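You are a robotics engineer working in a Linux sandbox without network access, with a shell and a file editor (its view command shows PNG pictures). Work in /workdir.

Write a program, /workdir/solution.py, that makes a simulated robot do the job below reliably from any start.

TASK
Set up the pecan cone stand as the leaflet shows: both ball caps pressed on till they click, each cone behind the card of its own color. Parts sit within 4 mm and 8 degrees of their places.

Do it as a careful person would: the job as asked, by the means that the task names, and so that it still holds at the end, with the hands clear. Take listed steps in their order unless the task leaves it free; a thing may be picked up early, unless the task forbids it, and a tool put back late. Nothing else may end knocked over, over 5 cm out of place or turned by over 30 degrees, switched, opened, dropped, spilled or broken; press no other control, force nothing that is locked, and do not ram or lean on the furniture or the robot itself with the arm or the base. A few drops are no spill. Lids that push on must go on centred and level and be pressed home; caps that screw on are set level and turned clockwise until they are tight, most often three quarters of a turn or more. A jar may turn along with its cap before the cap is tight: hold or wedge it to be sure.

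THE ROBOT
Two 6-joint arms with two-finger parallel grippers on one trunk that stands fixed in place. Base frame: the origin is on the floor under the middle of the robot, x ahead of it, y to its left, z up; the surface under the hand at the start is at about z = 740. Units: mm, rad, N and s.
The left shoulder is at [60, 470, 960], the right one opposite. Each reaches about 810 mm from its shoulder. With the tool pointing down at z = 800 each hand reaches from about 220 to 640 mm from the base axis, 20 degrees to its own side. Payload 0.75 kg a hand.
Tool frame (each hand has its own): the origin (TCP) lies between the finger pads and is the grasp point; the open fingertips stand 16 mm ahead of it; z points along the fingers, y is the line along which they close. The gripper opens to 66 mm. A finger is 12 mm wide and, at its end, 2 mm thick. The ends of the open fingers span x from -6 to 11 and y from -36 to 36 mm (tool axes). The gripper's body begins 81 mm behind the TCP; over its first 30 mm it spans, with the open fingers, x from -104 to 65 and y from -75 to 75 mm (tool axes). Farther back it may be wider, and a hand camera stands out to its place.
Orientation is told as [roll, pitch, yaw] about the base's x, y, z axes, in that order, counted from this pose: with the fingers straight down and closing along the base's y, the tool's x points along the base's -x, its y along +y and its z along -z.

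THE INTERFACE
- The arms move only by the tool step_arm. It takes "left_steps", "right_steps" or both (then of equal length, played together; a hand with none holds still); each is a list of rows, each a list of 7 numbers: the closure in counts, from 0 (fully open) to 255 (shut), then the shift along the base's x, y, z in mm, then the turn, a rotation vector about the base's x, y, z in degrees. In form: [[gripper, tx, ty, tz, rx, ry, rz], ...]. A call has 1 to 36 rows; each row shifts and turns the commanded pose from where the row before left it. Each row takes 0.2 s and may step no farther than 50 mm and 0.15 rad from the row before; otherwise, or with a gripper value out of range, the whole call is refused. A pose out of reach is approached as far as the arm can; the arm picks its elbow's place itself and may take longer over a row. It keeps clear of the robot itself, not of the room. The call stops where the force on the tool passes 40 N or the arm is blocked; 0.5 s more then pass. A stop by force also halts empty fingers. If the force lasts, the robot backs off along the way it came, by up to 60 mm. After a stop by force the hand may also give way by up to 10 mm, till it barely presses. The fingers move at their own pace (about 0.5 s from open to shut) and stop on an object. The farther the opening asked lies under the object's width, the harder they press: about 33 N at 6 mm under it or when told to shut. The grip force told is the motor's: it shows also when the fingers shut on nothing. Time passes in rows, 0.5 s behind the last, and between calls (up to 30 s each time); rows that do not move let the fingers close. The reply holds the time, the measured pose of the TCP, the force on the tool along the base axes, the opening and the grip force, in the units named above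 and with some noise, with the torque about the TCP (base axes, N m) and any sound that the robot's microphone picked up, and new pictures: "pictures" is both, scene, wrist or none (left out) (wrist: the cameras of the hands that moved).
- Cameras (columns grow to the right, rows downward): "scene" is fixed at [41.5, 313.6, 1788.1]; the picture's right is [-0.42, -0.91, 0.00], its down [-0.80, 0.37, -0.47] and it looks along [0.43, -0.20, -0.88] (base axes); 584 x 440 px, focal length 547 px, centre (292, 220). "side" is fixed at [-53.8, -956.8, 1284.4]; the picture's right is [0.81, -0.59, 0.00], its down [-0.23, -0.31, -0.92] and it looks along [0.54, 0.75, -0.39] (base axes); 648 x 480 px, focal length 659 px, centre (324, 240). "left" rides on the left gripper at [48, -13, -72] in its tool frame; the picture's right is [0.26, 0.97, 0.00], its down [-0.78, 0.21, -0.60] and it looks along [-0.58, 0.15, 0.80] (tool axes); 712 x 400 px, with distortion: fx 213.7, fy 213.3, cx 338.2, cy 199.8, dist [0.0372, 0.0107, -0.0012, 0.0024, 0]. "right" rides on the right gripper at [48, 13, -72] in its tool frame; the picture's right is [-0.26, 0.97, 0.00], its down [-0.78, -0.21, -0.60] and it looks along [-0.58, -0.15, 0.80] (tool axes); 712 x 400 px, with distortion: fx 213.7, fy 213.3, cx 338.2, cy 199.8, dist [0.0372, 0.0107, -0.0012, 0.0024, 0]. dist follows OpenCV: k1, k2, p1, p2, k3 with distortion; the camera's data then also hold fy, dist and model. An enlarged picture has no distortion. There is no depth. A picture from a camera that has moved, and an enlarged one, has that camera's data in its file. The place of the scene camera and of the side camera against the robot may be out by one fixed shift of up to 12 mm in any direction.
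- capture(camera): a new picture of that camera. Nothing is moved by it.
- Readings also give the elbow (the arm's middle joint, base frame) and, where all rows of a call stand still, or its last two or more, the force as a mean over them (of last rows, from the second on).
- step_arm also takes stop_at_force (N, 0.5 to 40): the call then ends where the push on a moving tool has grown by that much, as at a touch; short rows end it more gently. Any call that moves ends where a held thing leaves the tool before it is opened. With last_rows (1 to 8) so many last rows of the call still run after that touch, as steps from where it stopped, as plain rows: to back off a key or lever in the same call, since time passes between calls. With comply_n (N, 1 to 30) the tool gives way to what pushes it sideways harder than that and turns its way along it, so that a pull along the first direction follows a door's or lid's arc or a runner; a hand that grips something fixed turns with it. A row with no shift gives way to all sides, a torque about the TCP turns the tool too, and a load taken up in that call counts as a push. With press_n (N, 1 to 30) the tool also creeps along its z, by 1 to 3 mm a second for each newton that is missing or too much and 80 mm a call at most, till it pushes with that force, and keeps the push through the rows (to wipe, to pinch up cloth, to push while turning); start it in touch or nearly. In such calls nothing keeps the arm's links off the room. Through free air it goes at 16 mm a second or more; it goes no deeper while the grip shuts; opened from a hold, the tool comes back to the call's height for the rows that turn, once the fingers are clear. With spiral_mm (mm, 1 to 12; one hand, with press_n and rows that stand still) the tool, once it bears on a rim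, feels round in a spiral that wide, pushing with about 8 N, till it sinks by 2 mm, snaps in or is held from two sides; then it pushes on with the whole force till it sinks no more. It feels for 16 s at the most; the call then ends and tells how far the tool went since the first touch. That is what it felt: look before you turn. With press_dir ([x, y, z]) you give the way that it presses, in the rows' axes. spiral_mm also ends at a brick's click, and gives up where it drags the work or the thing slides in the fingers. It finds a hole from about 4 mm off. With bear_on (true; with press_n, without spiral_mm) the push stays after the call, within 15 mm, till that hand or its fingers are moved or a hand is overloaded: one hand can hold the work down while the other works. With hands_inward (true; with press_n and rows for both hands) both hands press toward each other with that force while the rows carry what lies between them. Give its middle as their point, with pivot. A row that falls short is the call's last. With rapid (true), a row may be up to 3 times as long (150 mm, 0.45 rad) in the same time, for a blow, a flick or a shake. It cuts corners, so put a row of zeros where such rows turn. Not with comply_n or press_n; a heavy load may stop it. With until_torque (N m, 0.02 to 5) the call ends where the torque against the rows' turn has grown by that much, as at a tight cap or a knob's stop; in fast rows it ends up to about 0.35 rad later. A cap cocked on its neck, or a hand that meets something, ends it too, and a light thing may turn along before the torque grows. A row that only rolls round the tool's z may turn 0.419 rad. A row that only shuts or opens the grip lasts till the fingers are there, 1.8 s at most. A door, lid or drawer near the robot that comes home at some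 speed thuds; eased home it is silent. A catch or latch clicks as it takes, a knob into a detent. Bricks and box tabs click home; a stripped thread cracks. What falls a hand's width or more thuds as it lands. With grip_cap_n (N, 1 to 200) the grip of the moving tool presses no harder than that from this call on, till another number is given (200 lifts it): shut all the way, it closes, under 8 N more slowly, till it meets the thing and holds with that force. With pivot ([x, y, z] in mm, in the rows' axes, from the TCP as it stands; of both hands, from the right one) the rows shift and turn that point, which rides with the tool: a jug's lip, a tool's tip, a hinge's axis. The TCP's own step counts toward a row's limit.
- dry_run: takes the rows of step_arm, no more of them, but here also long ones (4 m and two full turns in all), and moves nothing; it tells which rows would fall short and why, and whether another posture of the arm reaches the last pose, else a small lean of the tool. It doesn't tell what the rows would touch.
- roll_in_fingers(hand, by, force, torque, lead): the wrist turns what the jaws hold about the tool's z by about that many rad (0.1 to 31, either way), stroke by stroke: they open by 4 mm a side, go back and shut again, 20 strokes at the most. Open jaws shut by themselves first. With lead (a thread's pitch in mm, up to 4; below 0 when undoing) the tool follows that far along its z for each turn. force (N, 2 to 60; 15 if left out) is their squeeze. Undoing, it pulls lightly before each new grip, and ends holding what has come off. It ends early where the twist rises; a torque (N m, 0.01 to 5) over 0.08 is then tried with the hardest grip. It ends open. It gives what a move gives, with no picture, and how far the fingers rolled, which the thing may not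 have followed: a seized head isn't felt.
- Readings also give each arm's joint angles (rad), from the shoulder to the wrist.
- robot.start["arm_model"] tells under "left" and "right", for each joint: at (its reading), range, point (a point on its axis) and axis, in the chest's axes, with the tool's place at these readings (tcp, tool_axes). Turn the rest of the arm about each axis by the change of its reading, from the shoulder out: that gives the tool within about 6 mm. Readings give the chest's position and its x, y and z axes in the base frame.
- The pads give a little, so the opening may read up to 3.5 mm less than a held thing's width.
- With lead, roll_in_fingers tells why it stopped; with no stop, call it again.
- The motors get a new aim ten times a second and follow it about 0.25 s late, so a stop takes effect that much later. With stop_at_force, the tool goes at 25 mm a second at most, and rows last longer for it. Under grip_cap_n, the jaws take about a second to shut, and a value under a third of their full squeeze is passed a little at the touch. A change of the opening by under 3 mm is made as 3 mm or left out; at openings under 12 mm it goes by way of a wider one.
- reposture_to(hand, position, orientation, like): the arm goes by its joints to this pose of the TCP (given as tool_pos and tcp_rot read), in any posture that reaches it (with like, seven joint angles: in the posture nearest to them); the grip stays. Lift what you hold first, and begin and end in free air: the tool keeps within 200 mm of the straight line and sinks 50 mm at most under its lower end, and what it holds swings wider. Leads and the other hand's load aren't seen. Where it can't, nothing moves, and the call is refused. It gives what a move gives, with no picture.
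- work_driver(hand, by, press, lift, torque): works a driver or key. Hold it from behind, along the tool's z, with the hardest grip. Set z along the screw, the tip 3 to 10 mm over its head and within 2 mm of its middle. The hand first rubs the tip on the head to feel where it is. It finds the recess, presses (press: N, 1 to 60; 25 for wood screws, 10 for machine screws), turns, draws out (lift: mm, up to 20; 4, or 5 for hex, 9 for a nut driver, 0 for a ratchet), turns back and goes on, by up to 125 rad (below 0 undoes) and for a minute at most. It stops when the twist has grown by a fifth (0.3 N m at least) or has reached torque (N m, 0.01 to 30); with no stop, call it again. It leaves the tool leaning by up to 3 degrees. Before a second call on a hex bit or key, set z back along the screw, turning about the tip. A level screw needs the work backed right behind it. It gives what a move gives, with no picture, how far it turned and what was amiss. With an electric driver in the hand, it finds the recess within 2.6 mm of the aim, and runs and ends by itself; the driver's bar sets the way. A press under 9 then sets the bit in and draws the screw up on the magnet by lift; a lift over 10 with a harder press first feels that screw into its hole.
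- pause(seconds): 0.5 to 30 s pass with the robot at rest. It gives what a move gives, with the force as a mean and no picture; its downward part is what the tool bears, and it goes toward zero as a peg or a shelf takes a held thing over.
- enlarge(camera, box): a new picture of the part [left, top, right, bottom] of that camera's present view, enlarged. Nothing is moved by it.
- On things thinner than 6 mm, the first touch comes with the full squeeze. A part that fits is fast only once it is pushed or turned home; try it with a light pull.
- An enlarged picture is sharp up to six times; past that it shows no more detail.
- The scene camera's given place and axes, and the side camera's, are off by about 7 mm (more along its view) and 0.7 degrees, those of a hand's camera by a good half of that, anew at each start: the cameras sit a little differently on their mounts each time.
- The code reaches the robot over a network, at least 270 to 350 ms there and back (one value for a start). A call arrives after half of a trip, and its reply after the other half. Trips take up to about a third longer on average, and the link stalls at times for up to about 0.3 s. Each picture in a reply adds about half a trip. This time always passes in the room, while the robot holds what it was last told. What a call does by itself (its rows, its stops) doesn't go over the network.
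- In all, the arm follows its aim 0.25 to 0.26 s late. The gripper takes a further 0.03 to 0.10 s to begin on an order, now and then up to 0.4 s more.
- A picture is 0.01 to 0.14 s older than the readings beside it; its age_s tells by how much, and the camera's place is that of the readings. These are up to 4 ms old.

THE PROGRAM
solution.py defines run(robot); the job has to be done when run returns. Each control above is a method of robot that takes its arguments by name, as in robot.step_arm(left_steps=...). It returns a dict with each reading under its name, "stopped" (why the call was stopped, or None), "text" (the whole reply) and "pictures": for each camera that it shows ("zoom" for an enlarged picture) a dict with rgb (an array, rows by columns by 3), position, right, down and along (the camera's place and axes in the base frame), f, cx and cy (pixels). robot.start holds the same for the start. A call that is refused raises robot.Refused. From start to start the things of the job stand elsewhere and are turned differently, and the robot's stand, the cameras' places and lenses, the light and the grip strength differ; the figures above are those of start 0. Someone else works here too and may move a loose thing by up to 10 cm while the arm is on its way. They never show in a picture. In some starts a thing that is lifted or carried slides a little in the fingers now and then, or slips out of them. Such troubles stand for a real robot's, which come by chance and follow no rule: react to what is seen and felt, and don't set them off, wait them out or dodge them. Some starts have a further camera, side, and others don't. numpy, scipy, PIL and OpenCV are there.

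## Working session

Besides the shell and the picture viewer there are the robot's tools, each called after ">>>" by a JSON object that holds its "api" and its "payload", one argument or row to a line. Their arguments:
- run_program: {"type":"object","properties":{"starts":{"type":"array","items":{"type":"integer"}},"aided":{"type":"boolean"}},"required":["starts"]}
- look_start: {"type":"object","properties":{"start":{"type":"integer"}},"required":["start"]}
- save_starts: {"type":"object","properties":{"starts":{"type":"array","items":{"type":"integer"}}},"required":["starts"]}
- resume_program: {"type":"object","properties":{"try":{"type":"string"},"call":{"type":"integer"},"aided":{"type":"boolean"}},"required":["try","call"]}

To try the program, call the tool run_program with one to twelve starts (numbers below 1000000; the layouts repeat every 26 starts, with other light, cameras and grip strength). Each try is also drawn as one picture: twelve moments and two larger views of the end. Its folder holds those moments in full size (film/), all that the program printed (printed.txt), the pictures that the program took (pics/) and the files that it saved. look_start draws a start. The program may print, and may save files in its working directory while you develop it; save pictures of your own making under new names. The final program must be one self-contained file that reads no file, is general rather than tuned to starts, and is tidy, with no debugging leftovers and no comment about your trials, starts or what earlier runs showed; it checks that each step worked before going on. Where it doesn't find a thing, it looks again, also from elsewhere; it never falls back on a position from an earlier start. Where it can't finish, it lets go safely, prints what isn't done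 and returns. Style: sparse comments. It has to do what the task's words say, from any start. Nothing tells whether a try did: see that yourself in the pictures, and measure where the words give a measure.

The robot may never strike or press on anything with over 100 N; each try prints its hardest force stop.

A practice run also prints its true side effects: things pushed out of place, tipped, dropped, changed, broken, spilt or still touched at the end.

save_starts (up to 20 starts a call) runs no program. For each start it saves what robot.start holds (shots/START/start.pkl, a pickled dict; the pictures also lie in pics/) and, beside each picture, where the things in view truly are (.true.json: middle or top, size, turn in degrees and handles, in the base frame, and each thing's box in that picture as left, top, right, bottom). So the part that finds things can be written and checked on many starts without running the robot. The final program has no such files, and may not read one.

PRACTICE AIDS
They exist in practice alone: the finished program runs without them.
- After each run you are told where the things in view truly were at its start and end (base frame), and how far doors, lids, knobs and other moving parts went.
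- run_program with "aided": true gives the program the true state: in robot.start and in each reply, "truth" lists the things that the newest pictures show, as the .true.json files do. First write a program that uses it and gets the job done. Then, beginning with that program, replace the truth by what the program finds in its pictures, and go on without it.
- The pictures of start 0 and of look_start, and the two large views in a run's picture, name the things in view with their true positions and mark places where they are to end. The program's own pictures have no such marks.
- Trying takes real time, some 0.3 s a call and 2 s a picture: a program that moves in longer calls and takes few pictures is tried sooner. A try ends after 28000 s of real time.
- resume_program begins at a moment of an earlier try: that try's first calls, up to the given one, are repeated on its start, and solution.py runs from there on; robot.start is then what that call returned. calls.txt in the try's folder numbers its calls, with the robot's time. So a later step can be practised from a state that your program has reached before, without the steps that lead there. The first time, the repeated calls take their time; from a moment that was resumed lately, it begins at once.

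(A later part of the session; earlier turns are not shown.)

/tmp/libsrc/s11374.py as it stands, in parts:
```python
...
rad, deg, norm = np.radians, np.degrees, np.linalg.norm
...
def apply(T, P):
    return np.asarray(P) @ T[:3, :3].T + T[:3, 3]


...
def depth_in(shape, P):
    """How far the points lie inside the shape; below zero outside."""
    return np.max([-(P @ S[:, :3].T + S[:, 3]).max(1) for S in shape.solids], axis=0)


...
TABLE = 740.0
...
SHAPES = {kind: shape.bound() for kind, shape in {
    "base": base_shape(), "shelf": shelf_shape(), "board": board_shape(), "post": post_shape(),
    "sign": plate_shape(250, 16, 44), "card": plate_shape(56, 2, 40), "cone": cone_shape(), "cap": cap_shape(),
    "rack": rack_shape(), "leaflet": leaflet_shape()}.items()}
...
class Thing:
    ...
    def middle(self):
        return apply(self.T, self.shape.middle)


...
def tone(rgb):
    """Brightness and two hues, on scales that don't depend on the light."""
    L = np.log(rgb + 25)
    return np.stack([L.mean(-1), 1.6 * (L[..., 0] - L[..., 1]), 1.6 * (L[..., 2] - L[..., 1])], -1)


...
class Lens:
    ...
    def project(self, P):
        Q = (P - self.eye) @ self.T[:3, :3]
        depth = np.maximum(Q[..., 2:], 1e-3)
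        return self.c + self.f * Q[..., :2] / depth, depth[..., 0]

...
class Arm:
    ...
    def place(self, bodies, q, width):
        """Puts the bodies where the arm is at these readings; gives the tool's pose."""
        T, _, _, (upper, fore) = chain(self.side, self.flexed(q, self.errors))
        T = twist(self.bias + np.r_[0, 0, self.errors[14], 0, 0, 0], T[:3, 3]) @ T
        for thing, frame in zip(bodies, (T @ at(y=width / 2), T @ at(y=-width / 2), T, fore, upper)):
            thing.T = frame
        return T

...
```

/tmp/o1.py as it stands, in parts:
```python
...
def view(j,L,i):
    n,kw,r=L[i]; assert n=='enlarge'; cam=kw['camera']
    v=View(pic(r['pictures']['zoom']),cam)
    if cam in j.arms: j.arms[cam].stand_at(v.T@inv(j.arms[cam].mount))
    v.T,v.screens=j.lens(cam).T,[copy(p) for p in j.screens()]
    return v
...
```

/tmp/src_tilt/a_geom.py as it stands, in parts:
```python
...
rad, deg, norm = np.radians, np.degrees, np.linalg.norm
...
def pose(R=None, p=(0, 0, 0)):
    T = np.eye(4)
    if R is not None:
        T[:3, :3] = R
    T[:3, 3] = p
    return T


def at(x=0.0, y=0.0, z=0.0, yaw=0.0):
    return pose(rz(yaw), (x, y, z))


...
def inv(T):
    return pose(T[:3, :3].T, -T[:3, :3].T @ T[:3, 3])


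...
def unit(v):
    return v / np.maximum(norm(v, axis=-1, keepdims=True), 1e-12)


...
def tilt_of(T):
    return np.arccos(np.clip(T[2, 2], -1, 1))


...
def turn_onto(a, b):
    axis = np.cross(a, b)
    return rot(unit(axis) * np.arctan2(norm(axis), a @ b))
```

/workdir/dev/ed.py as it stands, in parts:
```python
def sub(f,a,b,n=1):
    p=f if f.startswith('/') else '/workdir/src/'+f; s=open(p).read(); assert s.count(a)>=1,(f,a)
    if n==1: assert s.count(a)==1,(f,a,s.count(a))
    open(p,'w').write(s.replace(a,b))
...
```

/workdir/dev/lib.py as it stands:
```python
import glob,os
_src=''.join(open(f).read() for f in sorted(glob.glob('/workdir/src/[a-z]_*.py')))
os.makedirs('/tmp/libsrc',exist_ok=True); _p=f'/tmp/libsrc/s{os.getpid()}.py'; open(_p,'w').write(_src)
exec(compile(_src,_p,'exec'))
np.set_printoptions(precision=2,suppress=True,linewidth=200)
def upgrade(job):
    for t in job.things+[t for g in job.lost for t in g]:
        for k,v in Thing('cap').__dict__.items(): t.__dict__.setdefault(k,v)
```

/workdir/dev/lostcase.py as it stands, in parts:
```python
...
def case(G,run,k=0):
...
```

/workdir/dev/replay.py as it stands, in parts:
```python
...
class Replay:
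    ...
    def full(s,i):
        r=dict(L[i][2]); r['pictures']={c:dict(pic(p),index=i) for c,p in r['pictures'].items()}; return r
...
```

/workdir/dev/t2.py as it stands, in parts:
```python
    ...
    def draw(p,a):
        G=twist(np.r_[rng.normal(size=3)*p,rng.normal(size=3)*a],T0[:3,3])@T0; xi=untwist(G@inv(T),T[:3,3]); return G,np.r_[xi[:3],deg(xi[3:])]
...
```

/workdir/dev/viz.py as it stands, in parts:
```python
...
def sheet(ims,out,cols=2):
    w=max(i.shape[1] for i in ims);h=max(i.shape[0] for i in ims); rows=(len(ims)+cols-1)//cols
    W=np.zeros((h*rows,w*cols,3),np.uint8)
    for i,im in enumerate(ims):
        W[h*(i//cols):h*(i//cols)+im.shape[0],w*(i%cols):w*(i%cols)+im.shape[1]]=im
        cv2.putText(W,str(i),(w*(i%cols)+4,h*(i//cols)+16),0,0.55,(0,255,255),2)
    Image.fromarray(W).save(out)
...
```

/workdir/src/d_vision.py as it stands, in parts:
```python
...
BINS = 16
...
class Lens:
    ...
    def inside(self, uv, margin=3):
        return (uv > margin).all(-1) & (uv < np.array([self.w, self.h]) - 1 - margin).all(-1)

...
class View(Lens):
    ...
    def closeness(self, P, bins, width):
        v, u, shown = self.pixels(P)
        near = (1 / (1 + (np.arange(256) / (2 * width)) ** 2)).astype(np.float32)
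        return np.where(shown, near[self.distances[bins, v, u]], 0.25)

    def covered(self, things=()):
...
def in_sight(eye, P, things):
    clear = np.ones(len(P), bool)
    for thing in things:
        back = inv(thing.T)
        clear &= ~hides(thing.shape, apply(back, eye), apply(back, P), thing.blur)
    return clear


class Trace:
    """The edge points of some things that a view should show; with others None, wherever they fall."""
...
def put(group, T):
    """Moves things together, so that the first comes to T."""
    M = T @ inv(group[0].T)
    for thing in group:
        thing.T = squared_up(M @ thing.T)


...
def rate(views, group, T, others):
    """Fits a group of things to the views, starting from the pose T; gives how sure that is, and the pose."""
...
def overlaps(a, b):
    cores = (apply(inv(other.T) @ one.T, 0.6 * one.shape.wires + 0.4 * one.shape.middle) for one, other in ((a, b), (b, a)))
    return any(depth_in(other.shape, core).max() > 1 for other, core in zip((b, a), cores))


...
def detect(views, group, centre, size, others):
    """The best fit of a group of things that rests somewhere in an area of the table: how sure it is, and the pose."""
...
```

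```bash
cd /workdir && cat dev/lostcase.py; cat /tmp/p4.py; cat src/b_shape.py | sed -n 1,165p; python3 -c "
import cv2; print(cv2.__version__, hasattr(cv2,'createLineSegmentDetector'))"
```

```text
"""cases(G): job + views of a recover in which a part stayed lost"""
import re,numpy as np
from ckload import ck
from fb import log
from logr import pic
def case(G,run,k=0):
    txt=open(f'/workdir/runs/{run}/dev.txt').read()
    drops=[int(n) for n in re.findall(r'\[(\d+)\] TEST DROP',txt)]; a=drops[k]
    b=min(int(n) for n in re.findall(r'\[(\d+)\] CHECKPOINT recover',txt) if int(n)>a)
    job=ck(G,run,b); L=log(run); views=[]; parked={n:x.q for n,x in job.arms.items()}
    for i in range(a,b+1):
        n,kw,r=L[i]
        if 'left_tool_pos' in r:
            for arm in job.arms.values(): arm.bias=np.zeros(6); arm.note(r)
        if n=='enlarge':
            v=G['View'](pic(r['pictures']['zoom']),kw['camera']); lens=job.lens(v.camera); v.T=lens.T; v.screens=[G['copy'](p) for p in job.screens()]; views.append(v)
            if v.camera in job.fixed: v.doubt=(12,.5)
    return job,views,L[b][2].get('truth') or L[b-1][2].get('truth')
import sys,time; sys.path.insert(0,'/workdir/dev')
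import lib
from lib import *; from lostcase import *; from viz import *
print({k:len(leanings(k)) for k in ('board','shelf','cone','post','card','cap')})
ims=[]; _rate=lib.rate; seen=[]
def rate2(views,*a):
    r=_rate(views,*a); seen.append((len(views),round(r[0],2))); return r
lib.rate=rate2
for run,k in [(('036_start80',2),('036_start86',0),('036_start76',2),('036_start88',1))[int(i)] for i in sys.argv[1]]:
  job,views,truth=case(globals(),run,k); g=[g for g in job.lost if g[0].kind in('shelf','board')][0]; t=g[0]; spot=np.r_[t.middle[:2],TABLE]; T0=t.T
  for cams in (('scene','side'),('scene',)):
    vs=[[v for v in views if v.camera in job.arms][0]]+[v for v in views if v.camera in cams and v.inside(v.project(spot)[0])]
    t0=time.time(); seen.clear(); t.T=T0; sure,T=detect(vs,g,spot,(160,190),job.things); t.T=T
    print(run,[v.camera[:2] for v in vs],round(sure,2),t.middle.round(0),f'tilt {deg(tilt_of(T)):.0f} {time.time()-t0:.0f}s',[s for n,s in seen if n>1][-16:])
    ims+=[cv2.resize(draw([Trace(v,g,job.things)],1),None,fx=.7,fy=.7,interpolation=cv2.INTER_AREA) for v in vs[:2]]
sheet(ims,f'/tmp/v{sys.argv[1]}.jpg',4)


# ---------------------------------------------------------------- shapes

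def circle(n):
    a = (np.arange(n) + 0.5) * 2 * np.pi / n
    return np.c_[np.cos(a), np.sin(a), 0 * a]


class Shape:
    """A rigid thing: sampled edges for the cameras, convex solids for hiding and collisions."""

    def __init__(self):
        # edge columns: point, tangent, normal of face one and of face two, spacing, face one is brighter
        self.edges = np.zeros((0, 14))
        # outline columns: point on the axis, radius, slope, spacing
        self.outlines = np.zeros((0, 6))
        self.knobs, self.solids, self.corners = [], [], []

    def add(self, P, t, n1, n2, gap, bright):
        rows = np.zeros((len(P), 14))
        rows[:, 0:3], rows[:, 3:6], rows[:, 6:9], rows[:, 9:12] = P, t, n1, n2
        rows[:, 12], rows[:, 13] = gap, bright
        self.edges = np.vstack([self.edges, rows])

    def line(self, a, b, n1, n2, bright=False, gap=1.5):
        a, b = np.array(a, float), np.array(b, float)
        n = max(1, round(norm(b - a) / gap - 0.1))
        self.add(a + np.outer((np.arange(n) + 0.5) / n, b - a), unit(b - a), n1, n2, gap, bright)

    def ring(self, centre, r, wall, face=Z, bright=False):
        n = max(16, round(r * 4 / 8) * 8)
        out = circle(n)
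        self.add(centre + r * out, np.cross(Z, out), face, wall * out, 2 * np.pi * r / n, bright)

    def rim(self, x, y, z, dx, dy, wall, corner=0.0):
        """The edges of a level rectangle; its walls face out (1) or in (-1)."""
        for n, t, half, length in ((X, Y, dx, dy), (-X, Y, dx, dy), (Y, X, dy, dx), (-Y, X, dy, dx)):
            mid = np.array([x, y, z]) + n * half / 2
            if length > 5:
                reach = t * (length / 2 - corner)
                self.line(mid - reach, mid + reach, Z, wall * n, True)

    def prism(self, outline, thick, frame):
        """The edges of a counter-clockwise outline drawn out along the z of frame."""
        P = np.c_[outline, np.zeros(len(outline))] @ frame.T
        ez = frame[:, 2]
        sides = np.cross(unit(np.roll(P, -1, 0) - P), ez)
        for i, (a, b) in enumerate(zip(P, np.roll(P, -1, 0))):
            for s in (1, -1):
                self.line(a + s * ez * thick / 2, b + s * ez * thick / 2, sides[i], s * ez)
            if thick > 5:
                self.line(a - ez * thick / 2, a + ez * thick / 2, sides[i], sides[i - 1])

    def solid(self, points):
        points = np.array(points, float)
        self.solids.append(np.unique(ConvexHull(points).equations.round(5), axis=0))
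        self.corners.append(points)

    def box(self, xs, ys, zs):
        self.solid([(x, y, z) for x in xs for y in ys for z in zs])

    def turned(self, x, y, z0, r0, z1, r1, drawn=True):
        """An upright cylinder or cone."""
        n = round((z1 - z0) / 1.5 - 0.1)
        t = (np.arange(n) + 0.5) / n
        one = np.ones(n)
        rows = np.c_[x * one, y * one, z0 + t * (z1 - z0), r0 + t * (r1 - r0), one * (r1 - r0) / (z1 - z0), 1.5 * one]
        if drawn:
            self.outlines = np.vstack([self.outlines, rows])
        a = np.arange(10) * np.pi / 5
        self.solid([(x + r * np.cos(b), y + r * np.sin(b), z) for z, r in ((z0, r0), (z1, r1)) for b in a])

    def knob(self, *profile):
        """A convex turned thing that shows only by its outline, from pairs of radius and height."""
        self.knobs.append(np.vstack([r * circle(32) + z * Z for r, z in profile]))
        self.solid(np.vstack([r * circle(8) + z * Z for r, z in profile]))

    def peg(self, x, y, z0, z1):
        self.turned(x, y, z0, 4.0, z1 - 2, 4.0)
        self.ring(np.array([x, y, z1]), 2.4, 1)

    def seen_from(self, eye):
        """Edge points facing eye: points, tangents, directions into face one, spacings, polarities."""
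        E = self.edges
        ray = unit(eye - E[:, :3])
        one, two = (ray * E[:, 6:9]).sum(1), (ray * E[:, 9:12]).sum(1)
        into = np.cross(E[:, 3:6], E[:, 6:9])
        into *= -np.sign((into * E[:, 9:12]).sum(1))[:, None]
        keep = (np.maximum(one, two) > 0.05) & (np.minimum(abs(one), abs(two) + E[:, 13]) > 0.04)
        parts = [np.c_[E[:, :6], into, E[:, 12], E[:, 13] * (one > 0.1)][keep]]
        O = self.outlines
        if len(O):
            d = eye - O[:, :3]
            cos = (O[:, 3] + O[:, 4] * d[:, 2]) / np.maximum(np.hypot(d[:, 0], d[:, 1]), 1e-6)
            for s in (1, -1):
                a = np.arctan2(d[:, 1], d[:, 0]) + s * np.arccos(np.clip(cos, -1, 1))
                out = np.c_[np.cos(a), np.sin(a), 0 * a]
                rows = np.c_[O[:, :3] + out * O[:, 3:4], unit(Z + out * O[:, 4:5]), -out, O[:, 5], 0 * a]
                parts.append(rows[abs(cos) < 0.9])
        for P in self.knobs:
            frame = turn_onto(Z, unit(self.middle - eye))
            Q, flat = (P - eye) @ frame, frame[:, :2].T
            sides = ConvexHull(Q[:, :2] / Q[:, 2:] * norm(self.middle - eye)).equations
            out = circle(48)[:, :2]
            side = sides[(out @ sides[:, :2].T / sides[:, 2]).argmin(1)]
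            r = -side[:, 2:] / (out * side[:, :2]).sum(1, keepdims=True)
            parts.append(np.c_[self.middle + r * out @ flat, side[:, 1::-1] * [1, -1] @ flat, -side[:, :2] @ flat, r / 7.6, 0 * r])
        return np.vstack(parts)

    def bound(self, pitch=5.0):
        P = np.vstack(self.corners)
        self.middle = (P.min(0) + P.max(0)) / 2
        self.radius = norm(P - self.middle, axis=1).max()
        self.box_half = np.ptp(P, axis=0) / 2
        self.ends = np.outer([0.9, -0.9], self.box_half * (self.box_half > 25) * [1, 1, 0])
        self.wires = np.unique(np.vstack([hull_wires(c, pitch) for c in self.corners]).round(2), axis=0)
        return self


def hull_wires(corners, pitch):
    """Points along the edges of a convex solid."""
    hull = ConvexHull(corners)
    points = [corners]
    for face, plane, neighbours in zip(hull.simplices, hull.equations, hull.neighbors):
        for k, other in enumerate(neighbours):
            a, b = corners[np.sort(np.delete(face, k))]
            if plane[:3] @ hull.equations[other, :3] < 0.999:
                points.append(np.linspace(a, b, int(norm(b - a) / pitch) + 2))
    return np.vstack(points)


def depth_in(shape, P):
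    """How far the points lie inside the shape; below zero outside."""
    return np.max([-(P @ S[:, :3].T + S[:, 3]).max(1) for S in shape.solids], axis=0)


def hides(shape, eye, P, grow):
    """Which points the shape hides from eye, all in its own frame."""
    d = P - eye
    along = np.clip(d @ (shape.middle - eye) / (d * d).sum(1), 0, 1)
    near = np.flatnonzero(norm(eye + d * along[:, None] - shape.middle, axis=1) < shape.radius + max(grow, 0))
    hidden = np.zeros(len(P), bool)
    if len(near):
        d = d[near]
        end = 1 - 1.0 / norm(d, axis=1)
        for S in shape.solids:
            rate = d @ S[:, :3].T + 1e-9
            t = (grow - S[:, :3] @ eye - S[:, 3]) / rate
            enter = np.where(rate < 0, t, 0).max(1)
            leave = np.where(rate > 0, t, 1).min(1)
            hidden[near] |= (enter < np.minimum(leave, end)) & (enter > 0)
    return hidden


def gap(a, b, limit):
    """About the least distance between two things, up to limit; below zero where they overlap."""
    if norm(a.middle - b.middle) > a.shape.radius + b.shape.radius + limit:
        return limit
    for one, other in ((a, b), (b, a)):
        P = apply(inv(other.T) @ one.T, one.shape.wires)
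        P = P[(abs(P - other.shape.middle) < other.shape.box_half + max(limit, 0)).all(1)]
        if len(P):
            limit = min(limit, -depth_in(other.shape, P).max())
    return limit
4.12.0 True
```

```bash
cd /workdir && export OMP_NUM_THREADS=1 && cat > /tmp/q1.py <<'EOF'
import sys,time,pickle; sys.path.insert(0,'/workdir/dev')
import lib
from lib import *; from lostcase import *; from viz import *
ims=[]
for run,k in (('036_start80',2),('036_start86',0),('036_start76',2),('036_start88',1)):
  job,views,truth=case(globals(),run,k); g=[g for g in job.lost if g[0].kind in('shelf','board')][0]; t=g[0]
  print(run,t,t.middle.round(0),[(v.camera[0]) for v in views])
  print([ (x['name'],x.get('middle') or x.get('top')) for x in truth if t.kind in x['name'] or 'board' in x['name']] if truth else None)
  spot=np.r_[t.middle[:2],TABLE+40]
  vs=sorted([v for v in views if v.camera in job.arms],key=lambda v:norm(v.project(spot)[0]-[v.w/2,v.h/2]))[:4]
  ims+=[cv2.resize(v.rgb,None,fx=.6,fy=.6,interpolation=cv2.INTER_AREA) for v in vs]
sheet(ims,'/tmp/v.jpg',4)
EOF
python3 /tmp/q1.py; cat /tmp/dryA.txt /tmp/dryB.txt | cut -c1-400
```

```text
036_start80 shelf [348.  71. 978.] ['s', 's', 's', 's', 's', 's', 'l', 'l', 'l', 'r', 'r', 'l', 'l', 'l', 'r', 'r', 'l', 'r', 'r']
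[('end board', None), ('cone shelf', None), ('end board', None), ('cone shelf', None), ('sign board', None)]
036_start86 shelf [ 285.  152. 1079.] ['s', 's', 's', 's', 's', 's', 'l', 'l', 'l', 'l', 'r', 'l', 'r', 'l', 'l', 'r', 'r', 'r', 'r']
[('end board', None), ('cone shelf', None), ('end board', None), ('cone shelf', None), ('sign board', None)]
036_start76 shelf [453. 267. 913.] ['s', 's', 's', 's', 's', 's', 'l', 'l', 'l', 'l', 'l', 'l', 'l', 'l', 'r', 'r', 'r', 'r', 'r', 'r']
[('end board', None), ('cone shelf', None), ('end board', None), ('cone shelf', None), ('sign board', None)]
036_start88 board [ 486. -193.  973.] ['s', 's', 's', 's', 's', 's', 'r', 'r', 'r', 'r', 'r', 'r', 'r', 'l', 'l', 'l', 'l', 'l', 'l']
[('end board', None), ('end board', None), ('sign board', None)]
24 ok 73s calls 406 rows 3656 pics 287
   L:shelf0 lay(401,506,0) L:shelf15w37.5 slid(269,12,-91) L:shelf0 lay(401,495,10) L:base0w10.4 slid(362,36,-18) R:board30 >30 R:board10 >10 L:shelf0 >0 L:shelf0 >0 R:cap0 >0 R:cap20 >20 L:cone29 >50 L:cone29 >50 L:cone29 >50 R:post30 >30 R:post40 >40 R:sign30 hand >30 L:cone9 >70 L:cone9 >70 L:cone9 lay(455,270,1) L:cone59 >20 R:card20 >24 R:card10 >16 R:card10 >16
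```

View /tmp/v.jpg

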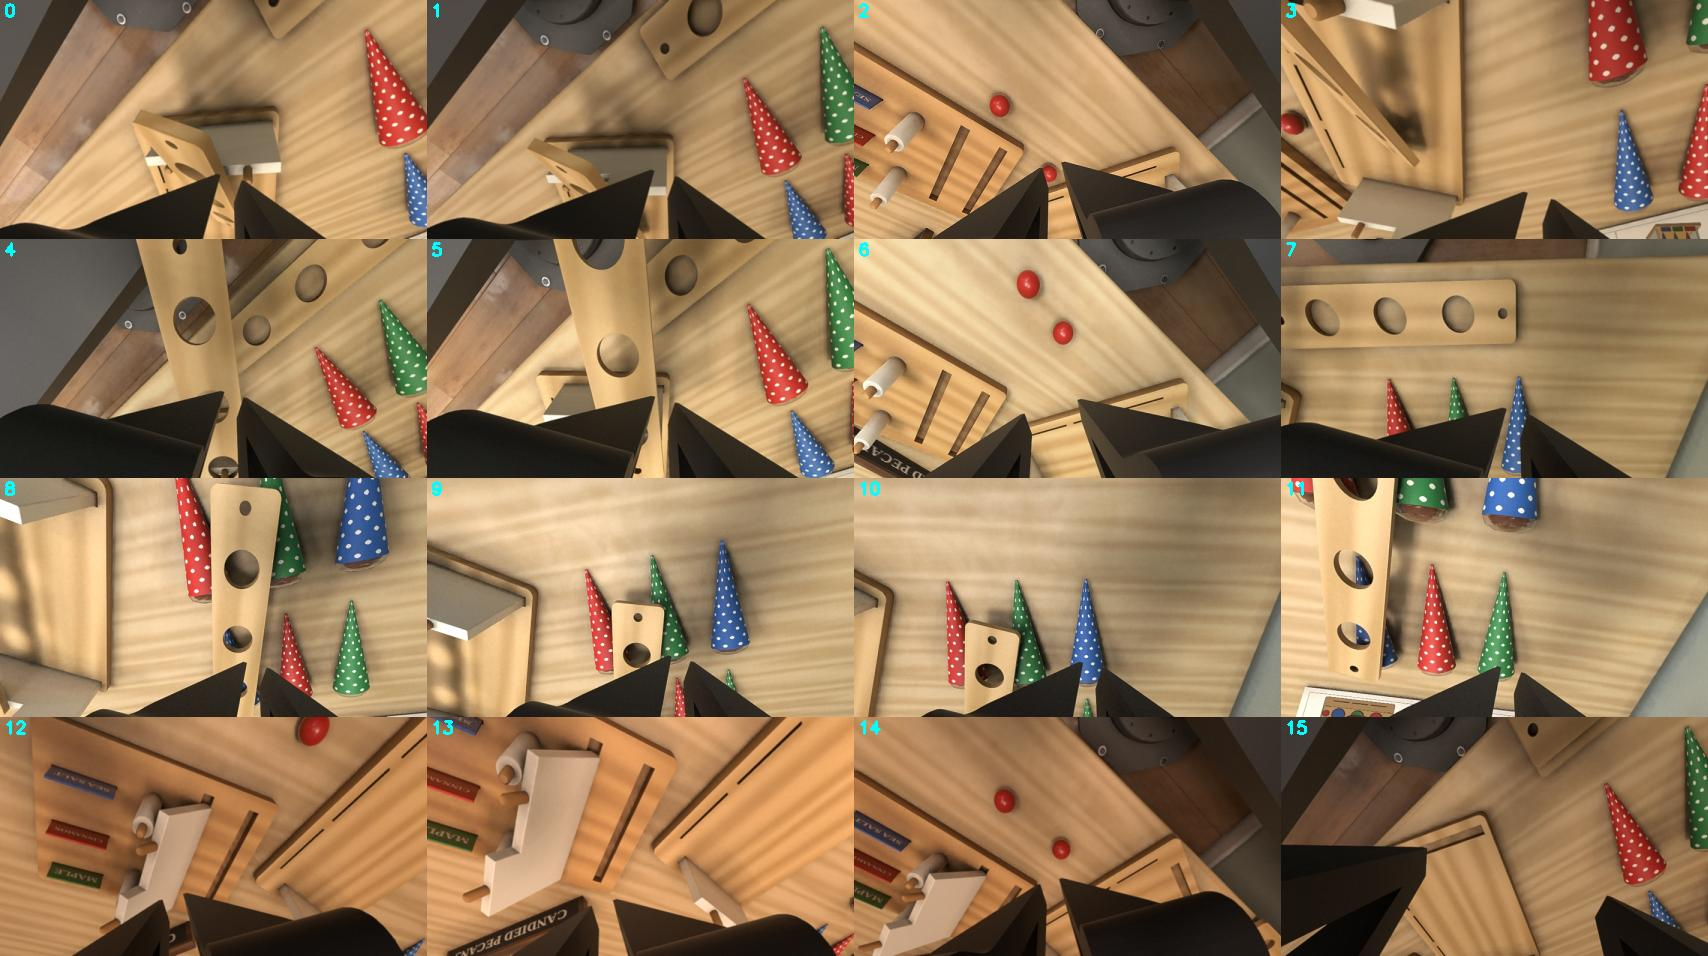

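```bash
cd /workdir && export OMP_NUM_THREADS=1 && cat > /tmp/e8.py <<'EOF'
import sys; sys.path.insert(0,'/workdir/dev')
from ed import *
sub('b_shape.py','''        self.knobs, self.solids, self.corners = [], [], []''','''        self.lines, self.knobs, self.solids, self.corners = [], [], [], []''')
sub('b_shape.py','''        n = max(1, round(norm(b - a) / gap - 0.1))
''','''        n = max(1, round(norm(b - a) / gap - 0.1))
        self.lines.append((a, b))
''')
s=open('/workdir/src/d_vision.py').read()
s+='''

def strange_edges(view, things):
    """For each long straight edge in a view that the things don't account for: the eye, and the rays to both ends."""
    known = view.covered().astype(np.uint8)
    u, v = Trace(view, things, pitch=2, most=9999).uv.astype(int).T
    known[v, u] = 1
    known = cv2.dilate(known, np.ones((7, 7)))
    found = cv2.createLineSegmentDetector().detect(view.rgb.mean(2).astype(np.uint8))[0]
    ends = np.reshape(() if found is None else found, (-1, 2, 2))
    u, v = np.linspace(ends[:, 0], ends[:, 1], 9).astype(int).T
    strange = known[v.clip(0, view.h - 1), u.clip(0, view.w - 1)].mean(1) < 0.4
    ends = ends[strange & (norm(ends[:, 0] - ends[:, 1], axis=1) > 28)]
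    rays = unit(np.dstack([ends - view.c, np.full((len(ends), 2), view.f)]) @ view.T[:3, :3].T)
    return np.hstack([np.tile(view.eye, (len(ends), 1, 1)), rays])


def strange_lines(views, things, centre):
    """The ends of straight edges in the air round centre on which several views agree, the best attested first."""
    edges = np.vstack([strange_edges(view, things) for view in views])
    eyes, rays = edges[:, 0], edges[:, 1:]
    planes = unit(np.cross(rays[:, 0], rays[:, 1]))
    i, k = np.nonzero((abs(planes @ planes.T) < 0.98) & (norm(eyes[:, None] - eyes, axis=2) > 40))
    depths = (planes[k] * (eyes[k] - eyes[i])).sum(1)[:, None] / (np.einsum("nej,nj->ne", rays[i], planes[k]) + 1e-9)
    lines = eyes[i, None] + depths[..., None] * rays[i]
    heights, lengths = lines[..., 2] - TABLE, norm(lines[:, 1] - lines[:, 0], axis=1)
    ok = (heights.min(1) > -3) & (abs(heights.max(1) - 125) < 118) & (abs(lengths - 140) < 115)
    ok &= norm(lines.mean(1)[:, :2] - centre[:2], axis=1) < 300
    votes = []
    for ends, length in zip(lines[ok], lengths[ok]):
        toward = ends - eyes[:, None]
        along = np.sort(np.einsum("nej,nj->ne", unit(toward) - rays[:, :1], rays[:, 1] - rays[:, 0]))
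        shared = np.diff(np.clip(along, 0, ((rays[:, 1] - rays[:, 0]) ** 2).sum(1)[:, None]))[:, 0] / np.diff(along + [0, 1e-9])[:, 0]
        votes.append(np.sqrt(length) * shared @ (abs(np.einsum("nej,nj->ne", toward, planes)).max(1) < 1.8))
    lines, best = lines[ok][np.argsort(votes)[::-1]], []
    while len(lines) and len(best) < 12:
        best.append(lines[0])
        lines = lines[norm(np.cross(lines - lines[0, 0], unit(lines[0, 1] - lines[0, 0])), axis=2).max(1) > 4]
    return best


def poses_along(shape, line):
    """The poses in which one of the shape's edges runs through a line."""
    onto = pose(turn_onto(Z, unit(line[1] - line[0])), line[0])
    rolls = onto @ np.array([at(yaw=roll) for roll in rad(np.arange(0, 360, 9))])
    poses = [np.zeros((0, 4, 4))]
    for a, b in shape.lines + [(b, a) for a, b in shape.lines]:
        back = inv(pose(turn_onto(Z, unit(b - a)), a))
        poses += [rolls @ at(z=-slid) @ back for slid in np.arange(-5, norm(b - a) - norm(line[1] - line[0]) + 8, 5)]
    poses = np.vstack(poses)
    return poses[(poses[:, 2, :3] @ np.vstack(shape.corners).T).min(1) + poses[:, 2, 3] > TABLE - 6]


def edge_fit(view, shape, poses):
    """For many poses of a shape, how much of it lies on edges of the view, less what chance would give."""
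    E = shape.edges[::len(shape.edges) // 60]
    R, p = poses[:, :3, :3], poses[:, None, :3, 3]
    rays = (view.eye - p) @ R - E[:, :3]
    facing = np.maximum((rays * E[:, 6:9]).sum(2), (rays * E[:, 9:12]).sum(2)) > 0
    P, Q = (points @ R.transpose(0, 2, 1) + p for points in (E[:, :3], E[:, :3] + E[:, 3:6]))
    du, dv = np.moveaxis(view.project(Q)[0] - view.project(P)[0], 2, 0)
    bins = BINS + np.round(np.arctan2(-du, dv) * BINS / (2 * np.pi)).astype(int) % (BINS // 2)
    return ((view.closeness(P, bins, 3.0) - 0.25) * facing * np.minimum(np.hypot(du, dv), 1)).sum(1)


def detect_askew(views, group, others):
    """Like detect, for a flat thing that has fallen and leans on something."""
    root, before, places = group[0], group[0].T, []
    for line in strange_lines(views, others, root.middle):
        poses = poses_along(root.shape, line)
        showing = [view for view in views if view.inside(view.project(line)[0]).any()]
        if len(poses):
            fits = np.hstack([sum(edge_fit(view, root.shape, some) for view in showing)
                              for some in np.array_split(poses, len(poses) // 1000 + 1)])
            places += [(fits[k], poses[k], showing) for k in np.argsort(-fits)[:2]]
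    best = 0.0, before
    for fit, T, showing in sorted(places, key=lambda place: -place[0])[:6]:
        sure, T = rate(showing, group, T, others)
        print('   ', round(fit), round(sure,2), root.middle.round(0), round(deg(tilt_of(T))), any(overlaps(root, other) for other in others), len(showing))
        if sure > best[0] and not any(overlaps(root, other) for other in others):
            best = sure, T
    put(group, before)
    return best
'''
open('/workdir/src/d_vision.py','w').write(s)
EOF
python3 /tmp/e8.py; grep -n "def turn_onto" -A6 src/a_geom.py; grep -n "def unit" -A3 src/a_geom.py; cat > /tmp/q2.py <<'EOF'
import sys,time,pickle; sys.path.insert(0,'/workdir/dev')
import lib
from lib import *; from lostcase import *; from viz import *
ims=[]
for run,k in (('036_start80',2),('036_start86',0),('036_start76',2),('036_start88',1)):
  job,views,truth=case(globals(),run,k); g=[g for g in job.lost if g[0].kind in('shelf','board')][0]; t=g[0]; t.shape=SHAPES[t.kind]
  if len(sys.argv)>1: views=[v for v in views if v.camera!='side']
  t0=time.time(); sure,T=detect_askew(views,g,job.things); t.T=T
  print(run,t,round(sure,2),t.middle.round(0),f'tilt {deg(tilt_of(T)):.0f} {time.time()-t0:.0f}s',flush=True)
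  vs=sorted([v for v in views if v.camera in job.arms],key=lambda v:-len(Trace(v,g,job.things,most=9999)))[:4]
  ims+=[cv2.resize(draw([Trace(v,g,job.things)],1),None,fx=.6,fy=.6,interpolation=cv2.INTER_AREA) for v in vs]
sheet(ims,'/tmp/v.jpg',4)
EOF
python3 /tmp/q2.py; cat /tmp/dryA.txt /tmp/dryB.txt | cut -c1-200 | grep -v "^   "
```

```text
108:def turn_onto(a, b):
109-    axis = np.cross(a, b)
110-    return rot(unit(axis) * np.arctan2(norm(axis), a @ b))
77:def unit(v):
78-    return v / np.maximum(norm(v, axis=-1, keepdims=True), 1e-12)
79-
80-
    211 0.89 [366.  60. 831.] 40 False 11
    207 0.89 [366.  60. 831.] 40 False 11
    182 0.94 [366.  60. 831.] 40 False 11
    175 0.91 [366.  60. 831.] 40 False 11
    109 0.34 [352. -28. 904.] 119 False 8
    108 0.3 [351. -35. 904.] 112 False 8
036_start80 shelf 0.94 [366.  60. 831.] tilt 40 42s
    49 0.54 [ 315. -170.  845.] 118 False 7
    48 0.35 [ 335. -118.  827.] 22 False 9
    48 0.32 [ 328. -121.  831.] 23 False 9
    48 0.45 [ 320. -177.  847.] 112 False 7
    46 0.14 [ 324. -128.  838.] 26 False 9
    46 0.16 [ 325. -124.  836.] 25 False 9
036_start86 shelf 0.54 [ 315. -170.  845.] tilt 118 48s
    142 0.38 [674. 238. 772.] 59 True 12
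    140 0.31 [674. 235. 773.] 57 True 11
    138 0.24 [672. 234. 775.] 59 True 11
    135 0.56 [673. 235. 775.] 54 True 12
    135 0.36 [666. 239. 770.] 59 True 12
    133 0.42 [662. 219. 781.] 79 True 12
036_start76 shelf 0.0 [453. 267. 913.] tilt 1 78s
    179 0.96 [ 483. -234.  810.] 37 True 9
    142 0.96 [ 483. -234.  810.] 37 True 9
    132 0.96 [ 483. -234.  810.] 37 True 10
    105 0.96 [ 483. -234.  810.] 37 True 10
    73 0.53 [ 463. -212.  758.] 99 True 10
    69 0.51 [ 463. -214.  767.] 90 True 10
036_start88 board 0.0 [ 486. -193.  973.] tilt 0 25s
23 ok 78s calls 388 rows 3331 pics 282
0 ok 67s calls 422 rows 3809 pics 300
1 ok 86s calls 378 rows 3321 pics 277
2 ok 95s calls 377 rows 3254 pics 273
24 ok 73s calls 406 rows 3656 pics 287
25 ok 70s calls 378 rows 3297 pics 275
12 ok 103s calls 393 rows 3488 pics 282
13 ok 89s calls 381 rows 3473 pics 275
```

```bash
cd /workdir && export OMP_NUM_THREADS=1 && cat > /tmp/e9.py <<'EOF'
import sys; sys.path.insert(0,'/workdir/dev')
from ed import *
sub('d_vision.py','''    votes = []
    for ends, length''','''    for thing in things:
        inside = depth_in(thing.shape, apply(inv(thing.T), lines[ok].reshape(-1, 3))).reshape(-1, 2)
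        ok[ok] = inside.min(1) < (-25 if thing.kind == "leaflet" else -3)
    votes = []
    for ends, length''')
sub('d_vision.py','''    return best


def poses_along''','''    print(len(edges),ok.sum(),[l.round(0).astype(int).tolist() for l in best])
    return best


def poses_along''')
sub('d_vision.py','''any(overlaps(root, other) for other in others), len(showing))''','''[str(other) for other in others if overlaps(root, other)], len(showing))''')
EOF
python3 /tmp/e9.py; python3 /tmp/q2.py
```

```text
944 39348 [[[527, -186, 759], [398, -189, 759]], [[508, -187, 970], [537, -95, 933]], [[320, 61, 835], [445, -8, 758]], [[601, -60, 873], [668, 125, 791]], [[398, -176, 760], [523, -174, 760]], [[545, -46, 905], [513, -172, 967]], [[587, 102, 840], [534, -109, 945]], [[523, -187, 764], [397, -190, 764]], [[321, 63, 832], [446, -6, 753]], [[298, 16, 910], [385, -121, 949]], [[397, -179, 764], [522, -176, 764]], [[680, 166, 776], [613, -40, 880]]]
    211 0.89 [366.  60. 831.] 40 [] 11
    207 0.89 [366.  60. 831.] 40 [] 11
    182 0.94 [366.  60. 831.] 40 [] 11
    175 0.91 [366.  60. 831.] 40 [] 11
    109 0.34 [352. -28. 904.] 119 [] 8
    108 0.3 [351. -35. 904.] 112 [] 8
036_start80 shelf 0.94 [366.  60. 831.] tilt 40 37s
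1141 41114 [[[344, -221, 886], [298, -5, 819]], [[177, 125, 775], [176, -43, 774]], [[333, -23, 804], [370, -216, 868]], [[546, 167, 763], [539, 7, 763]], [[338, -14, 799], [374, -210, 864]], [[349, -224, 885], [316, -49, 830]], [[372, 51, 764], [488, -38, 763]], [[551, 21, 797], [555, 127, 795]], [[565, 197, 747], [565, 45, 741]], [[554, 120, 789], [550, 22, 791]], [[179, 88, 777], [179, -72, 778]], [[542, 36, 768], [546, 153, 766]]]
    49 0.54 [ 315. -170.  845.] 118 [] 7
    48 0.35 [ 335. -118.  827.] 22 [] 9
    48 0.32 [ 328. -121.  831.] 23 [] 9
    48 0.45 [ 320. -177.  847.] 112 [] 7
    46 0.14 [ 324. -128.  838.] 26 [] 9
    46 0.16 [ 325. -124.  836.] 25 [] 9
036_start86 shelf 0.54 [ 315. -170.  845.] tilt 118 42s
1108 73290 [[[658, 275, 752], [600, 157, 819]], [[326, 183, 748], [463, 93, 744]], [[548, 190, 844], [616, 325, 790]], [[459, 298, 792], [377, 323, 793]], [[552, -61, 890], [690, 123, 825]], [[636, 307, 772], [627, 130, 772]], [[262, 49, 784], [424, -60, 783]], [[597, 265, 831], [559, 181, 874]], [[639, 378, 773], [548, 165, 881]], [[664, 425, 757], [611, 306, 814]], [[669, 277, 738], [606, 153, 810]], [[547, -69, 896], [677, 103, 836]]]
    224 0.96 [454. 271. 791.] 2 [] 10
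    223 0.96 [454. 271. 791.] 2 [] 10
    108 0.82 [659. 241. 756.] 139 ['leaflet'] 11
    106 0.81 [659. 238. 756.] 140 ['leaflet'] 11
    101 0.34 [396. 135. 779.] 109 [] 13
    101 0.57 [394. 137. 773.] 105 [] 13
036_start76 shelf 0.96 [454. 271. 791.] tilt 2 60s
617 26470 [[[575, -38, 938], [610, 131, 887]], [[548, -192, 765], [423, -191, 761]], [[548, -256, 846], [552, -190, 759]], [[414, -140, 753], [542, -143, 760]], [[405, -153, 784], [546, -140, 751]], [[699, -252, 960], [796, -51, 853]], [[454, -248, 821], [489, -249, 822]], [[411, -148, 771], [534, -151, 778]], [[333, -102, 828], [414, -314, 921]], [[443, -393, 958], [359, -179, 866]], [[560, 12, 923], [538, -104, 957]], [[442, -143, 836], [383, -361, 952]]]
    179 0.96 [ 483. -234.  810.] 37 ['post'] 9
    142 0.96 [ 483. -234.  810.] 37 ['post'] 9
    132 0.96 [ 483. -234.  810.] 37 ['post'] 10
    105 0.96 [ 483. -234.  810.] 37 ['post'] 10
    73 0.53 [ 463. -212.  758.] 99 ['rack', 'post'] 10
    69 0.51 [ 463. -214.  767.] 90 ['post'] 10
036_start88 board 0.0 [ 486. -193.  973.] tilt 0 18s
```

```bash
cd /workdir && export OMP_NUM_THREADS=1 && cat > /tmp/q3.py <<'EOF'
import sys,time,pickle; sys.path.insert(0,'/workdir/dev')
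import lib
from lib import *; from lostcase import *; from viz import *
ims=[]
for run,k in (('036_start80',2),('036_start86',0),('036_start76',2),('036_start88',1)):
  job,views,truth=case(globals(),run,k)
  for v in [views[1],views[4],views[6],views[7]]:
    E=strange_edges(v,job.things); im=v.rgb.copy()
    uv=v.project(v.eye+100*E[:,1:])[0]
    P=np.linspace(uv[:,0],uv[:,1],15); n=unit(uv[:,1]-uv[:,0])[:,::-1]*[1,-1]
    def tn(Q): u,w=(Q+.5).astype(int).transpose(2,0,1); return tone(v.smooth[w.clip(0,v.h-1),u.clip(0,v.w-1)])
    c=np.median(norm(tn(P+1.5*n)-tn(P-1.5*n),axis=-1),0)
    for (a,b),x in zip(uv,c): cv2.line(im,tuple(a.astype(int).tolist()),tuple(b.astype(int).tolist()),(255,0,255) if x>.12 else (0,255,0) if x>.06 else (0,0,255),2)
    ims.append(cv2.resize(im,None,fx=.65,fy=.65,interpolation=cv2.INTER_AREA))
sheet(ims,'/tmp/v.jpg',4)
EOF
python3 /tmp/q3.py;  cat /tmp/dryA.txt /tmp/dryB.txt | cut -c1-200 | grep -v "^   "
```

```text
23 ok 78s calls 388 rows 3331 pics 282
0 ok 67s calls 422 rows 3809 pics 300
1 ok 86s calls 378 rows 3321 pics 277
2 ok 95s calls 377 rows 3254 pics 273
3 ok 88s calls 394 rows 3625 pics 284
4 ok 82s calls 422 rows 3896 pics 298
24 ok 73s calls 406 rows 3656 pics 287
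25 ok 70s calls 378 rows 3297 pics 275
12 ok 103s calls 393 rows 3488 pics 282
13 ok 89s calls 381 rows 3473 pics 275
14 ok 79s calls 381 rows 3518 pics 277
no part can be got to the place of the right ball cap; looking again
15 STUCK 38s calls 137 rows 1240 pics 101
16 ok 77s calls 379 rows 3409 pics 275
```

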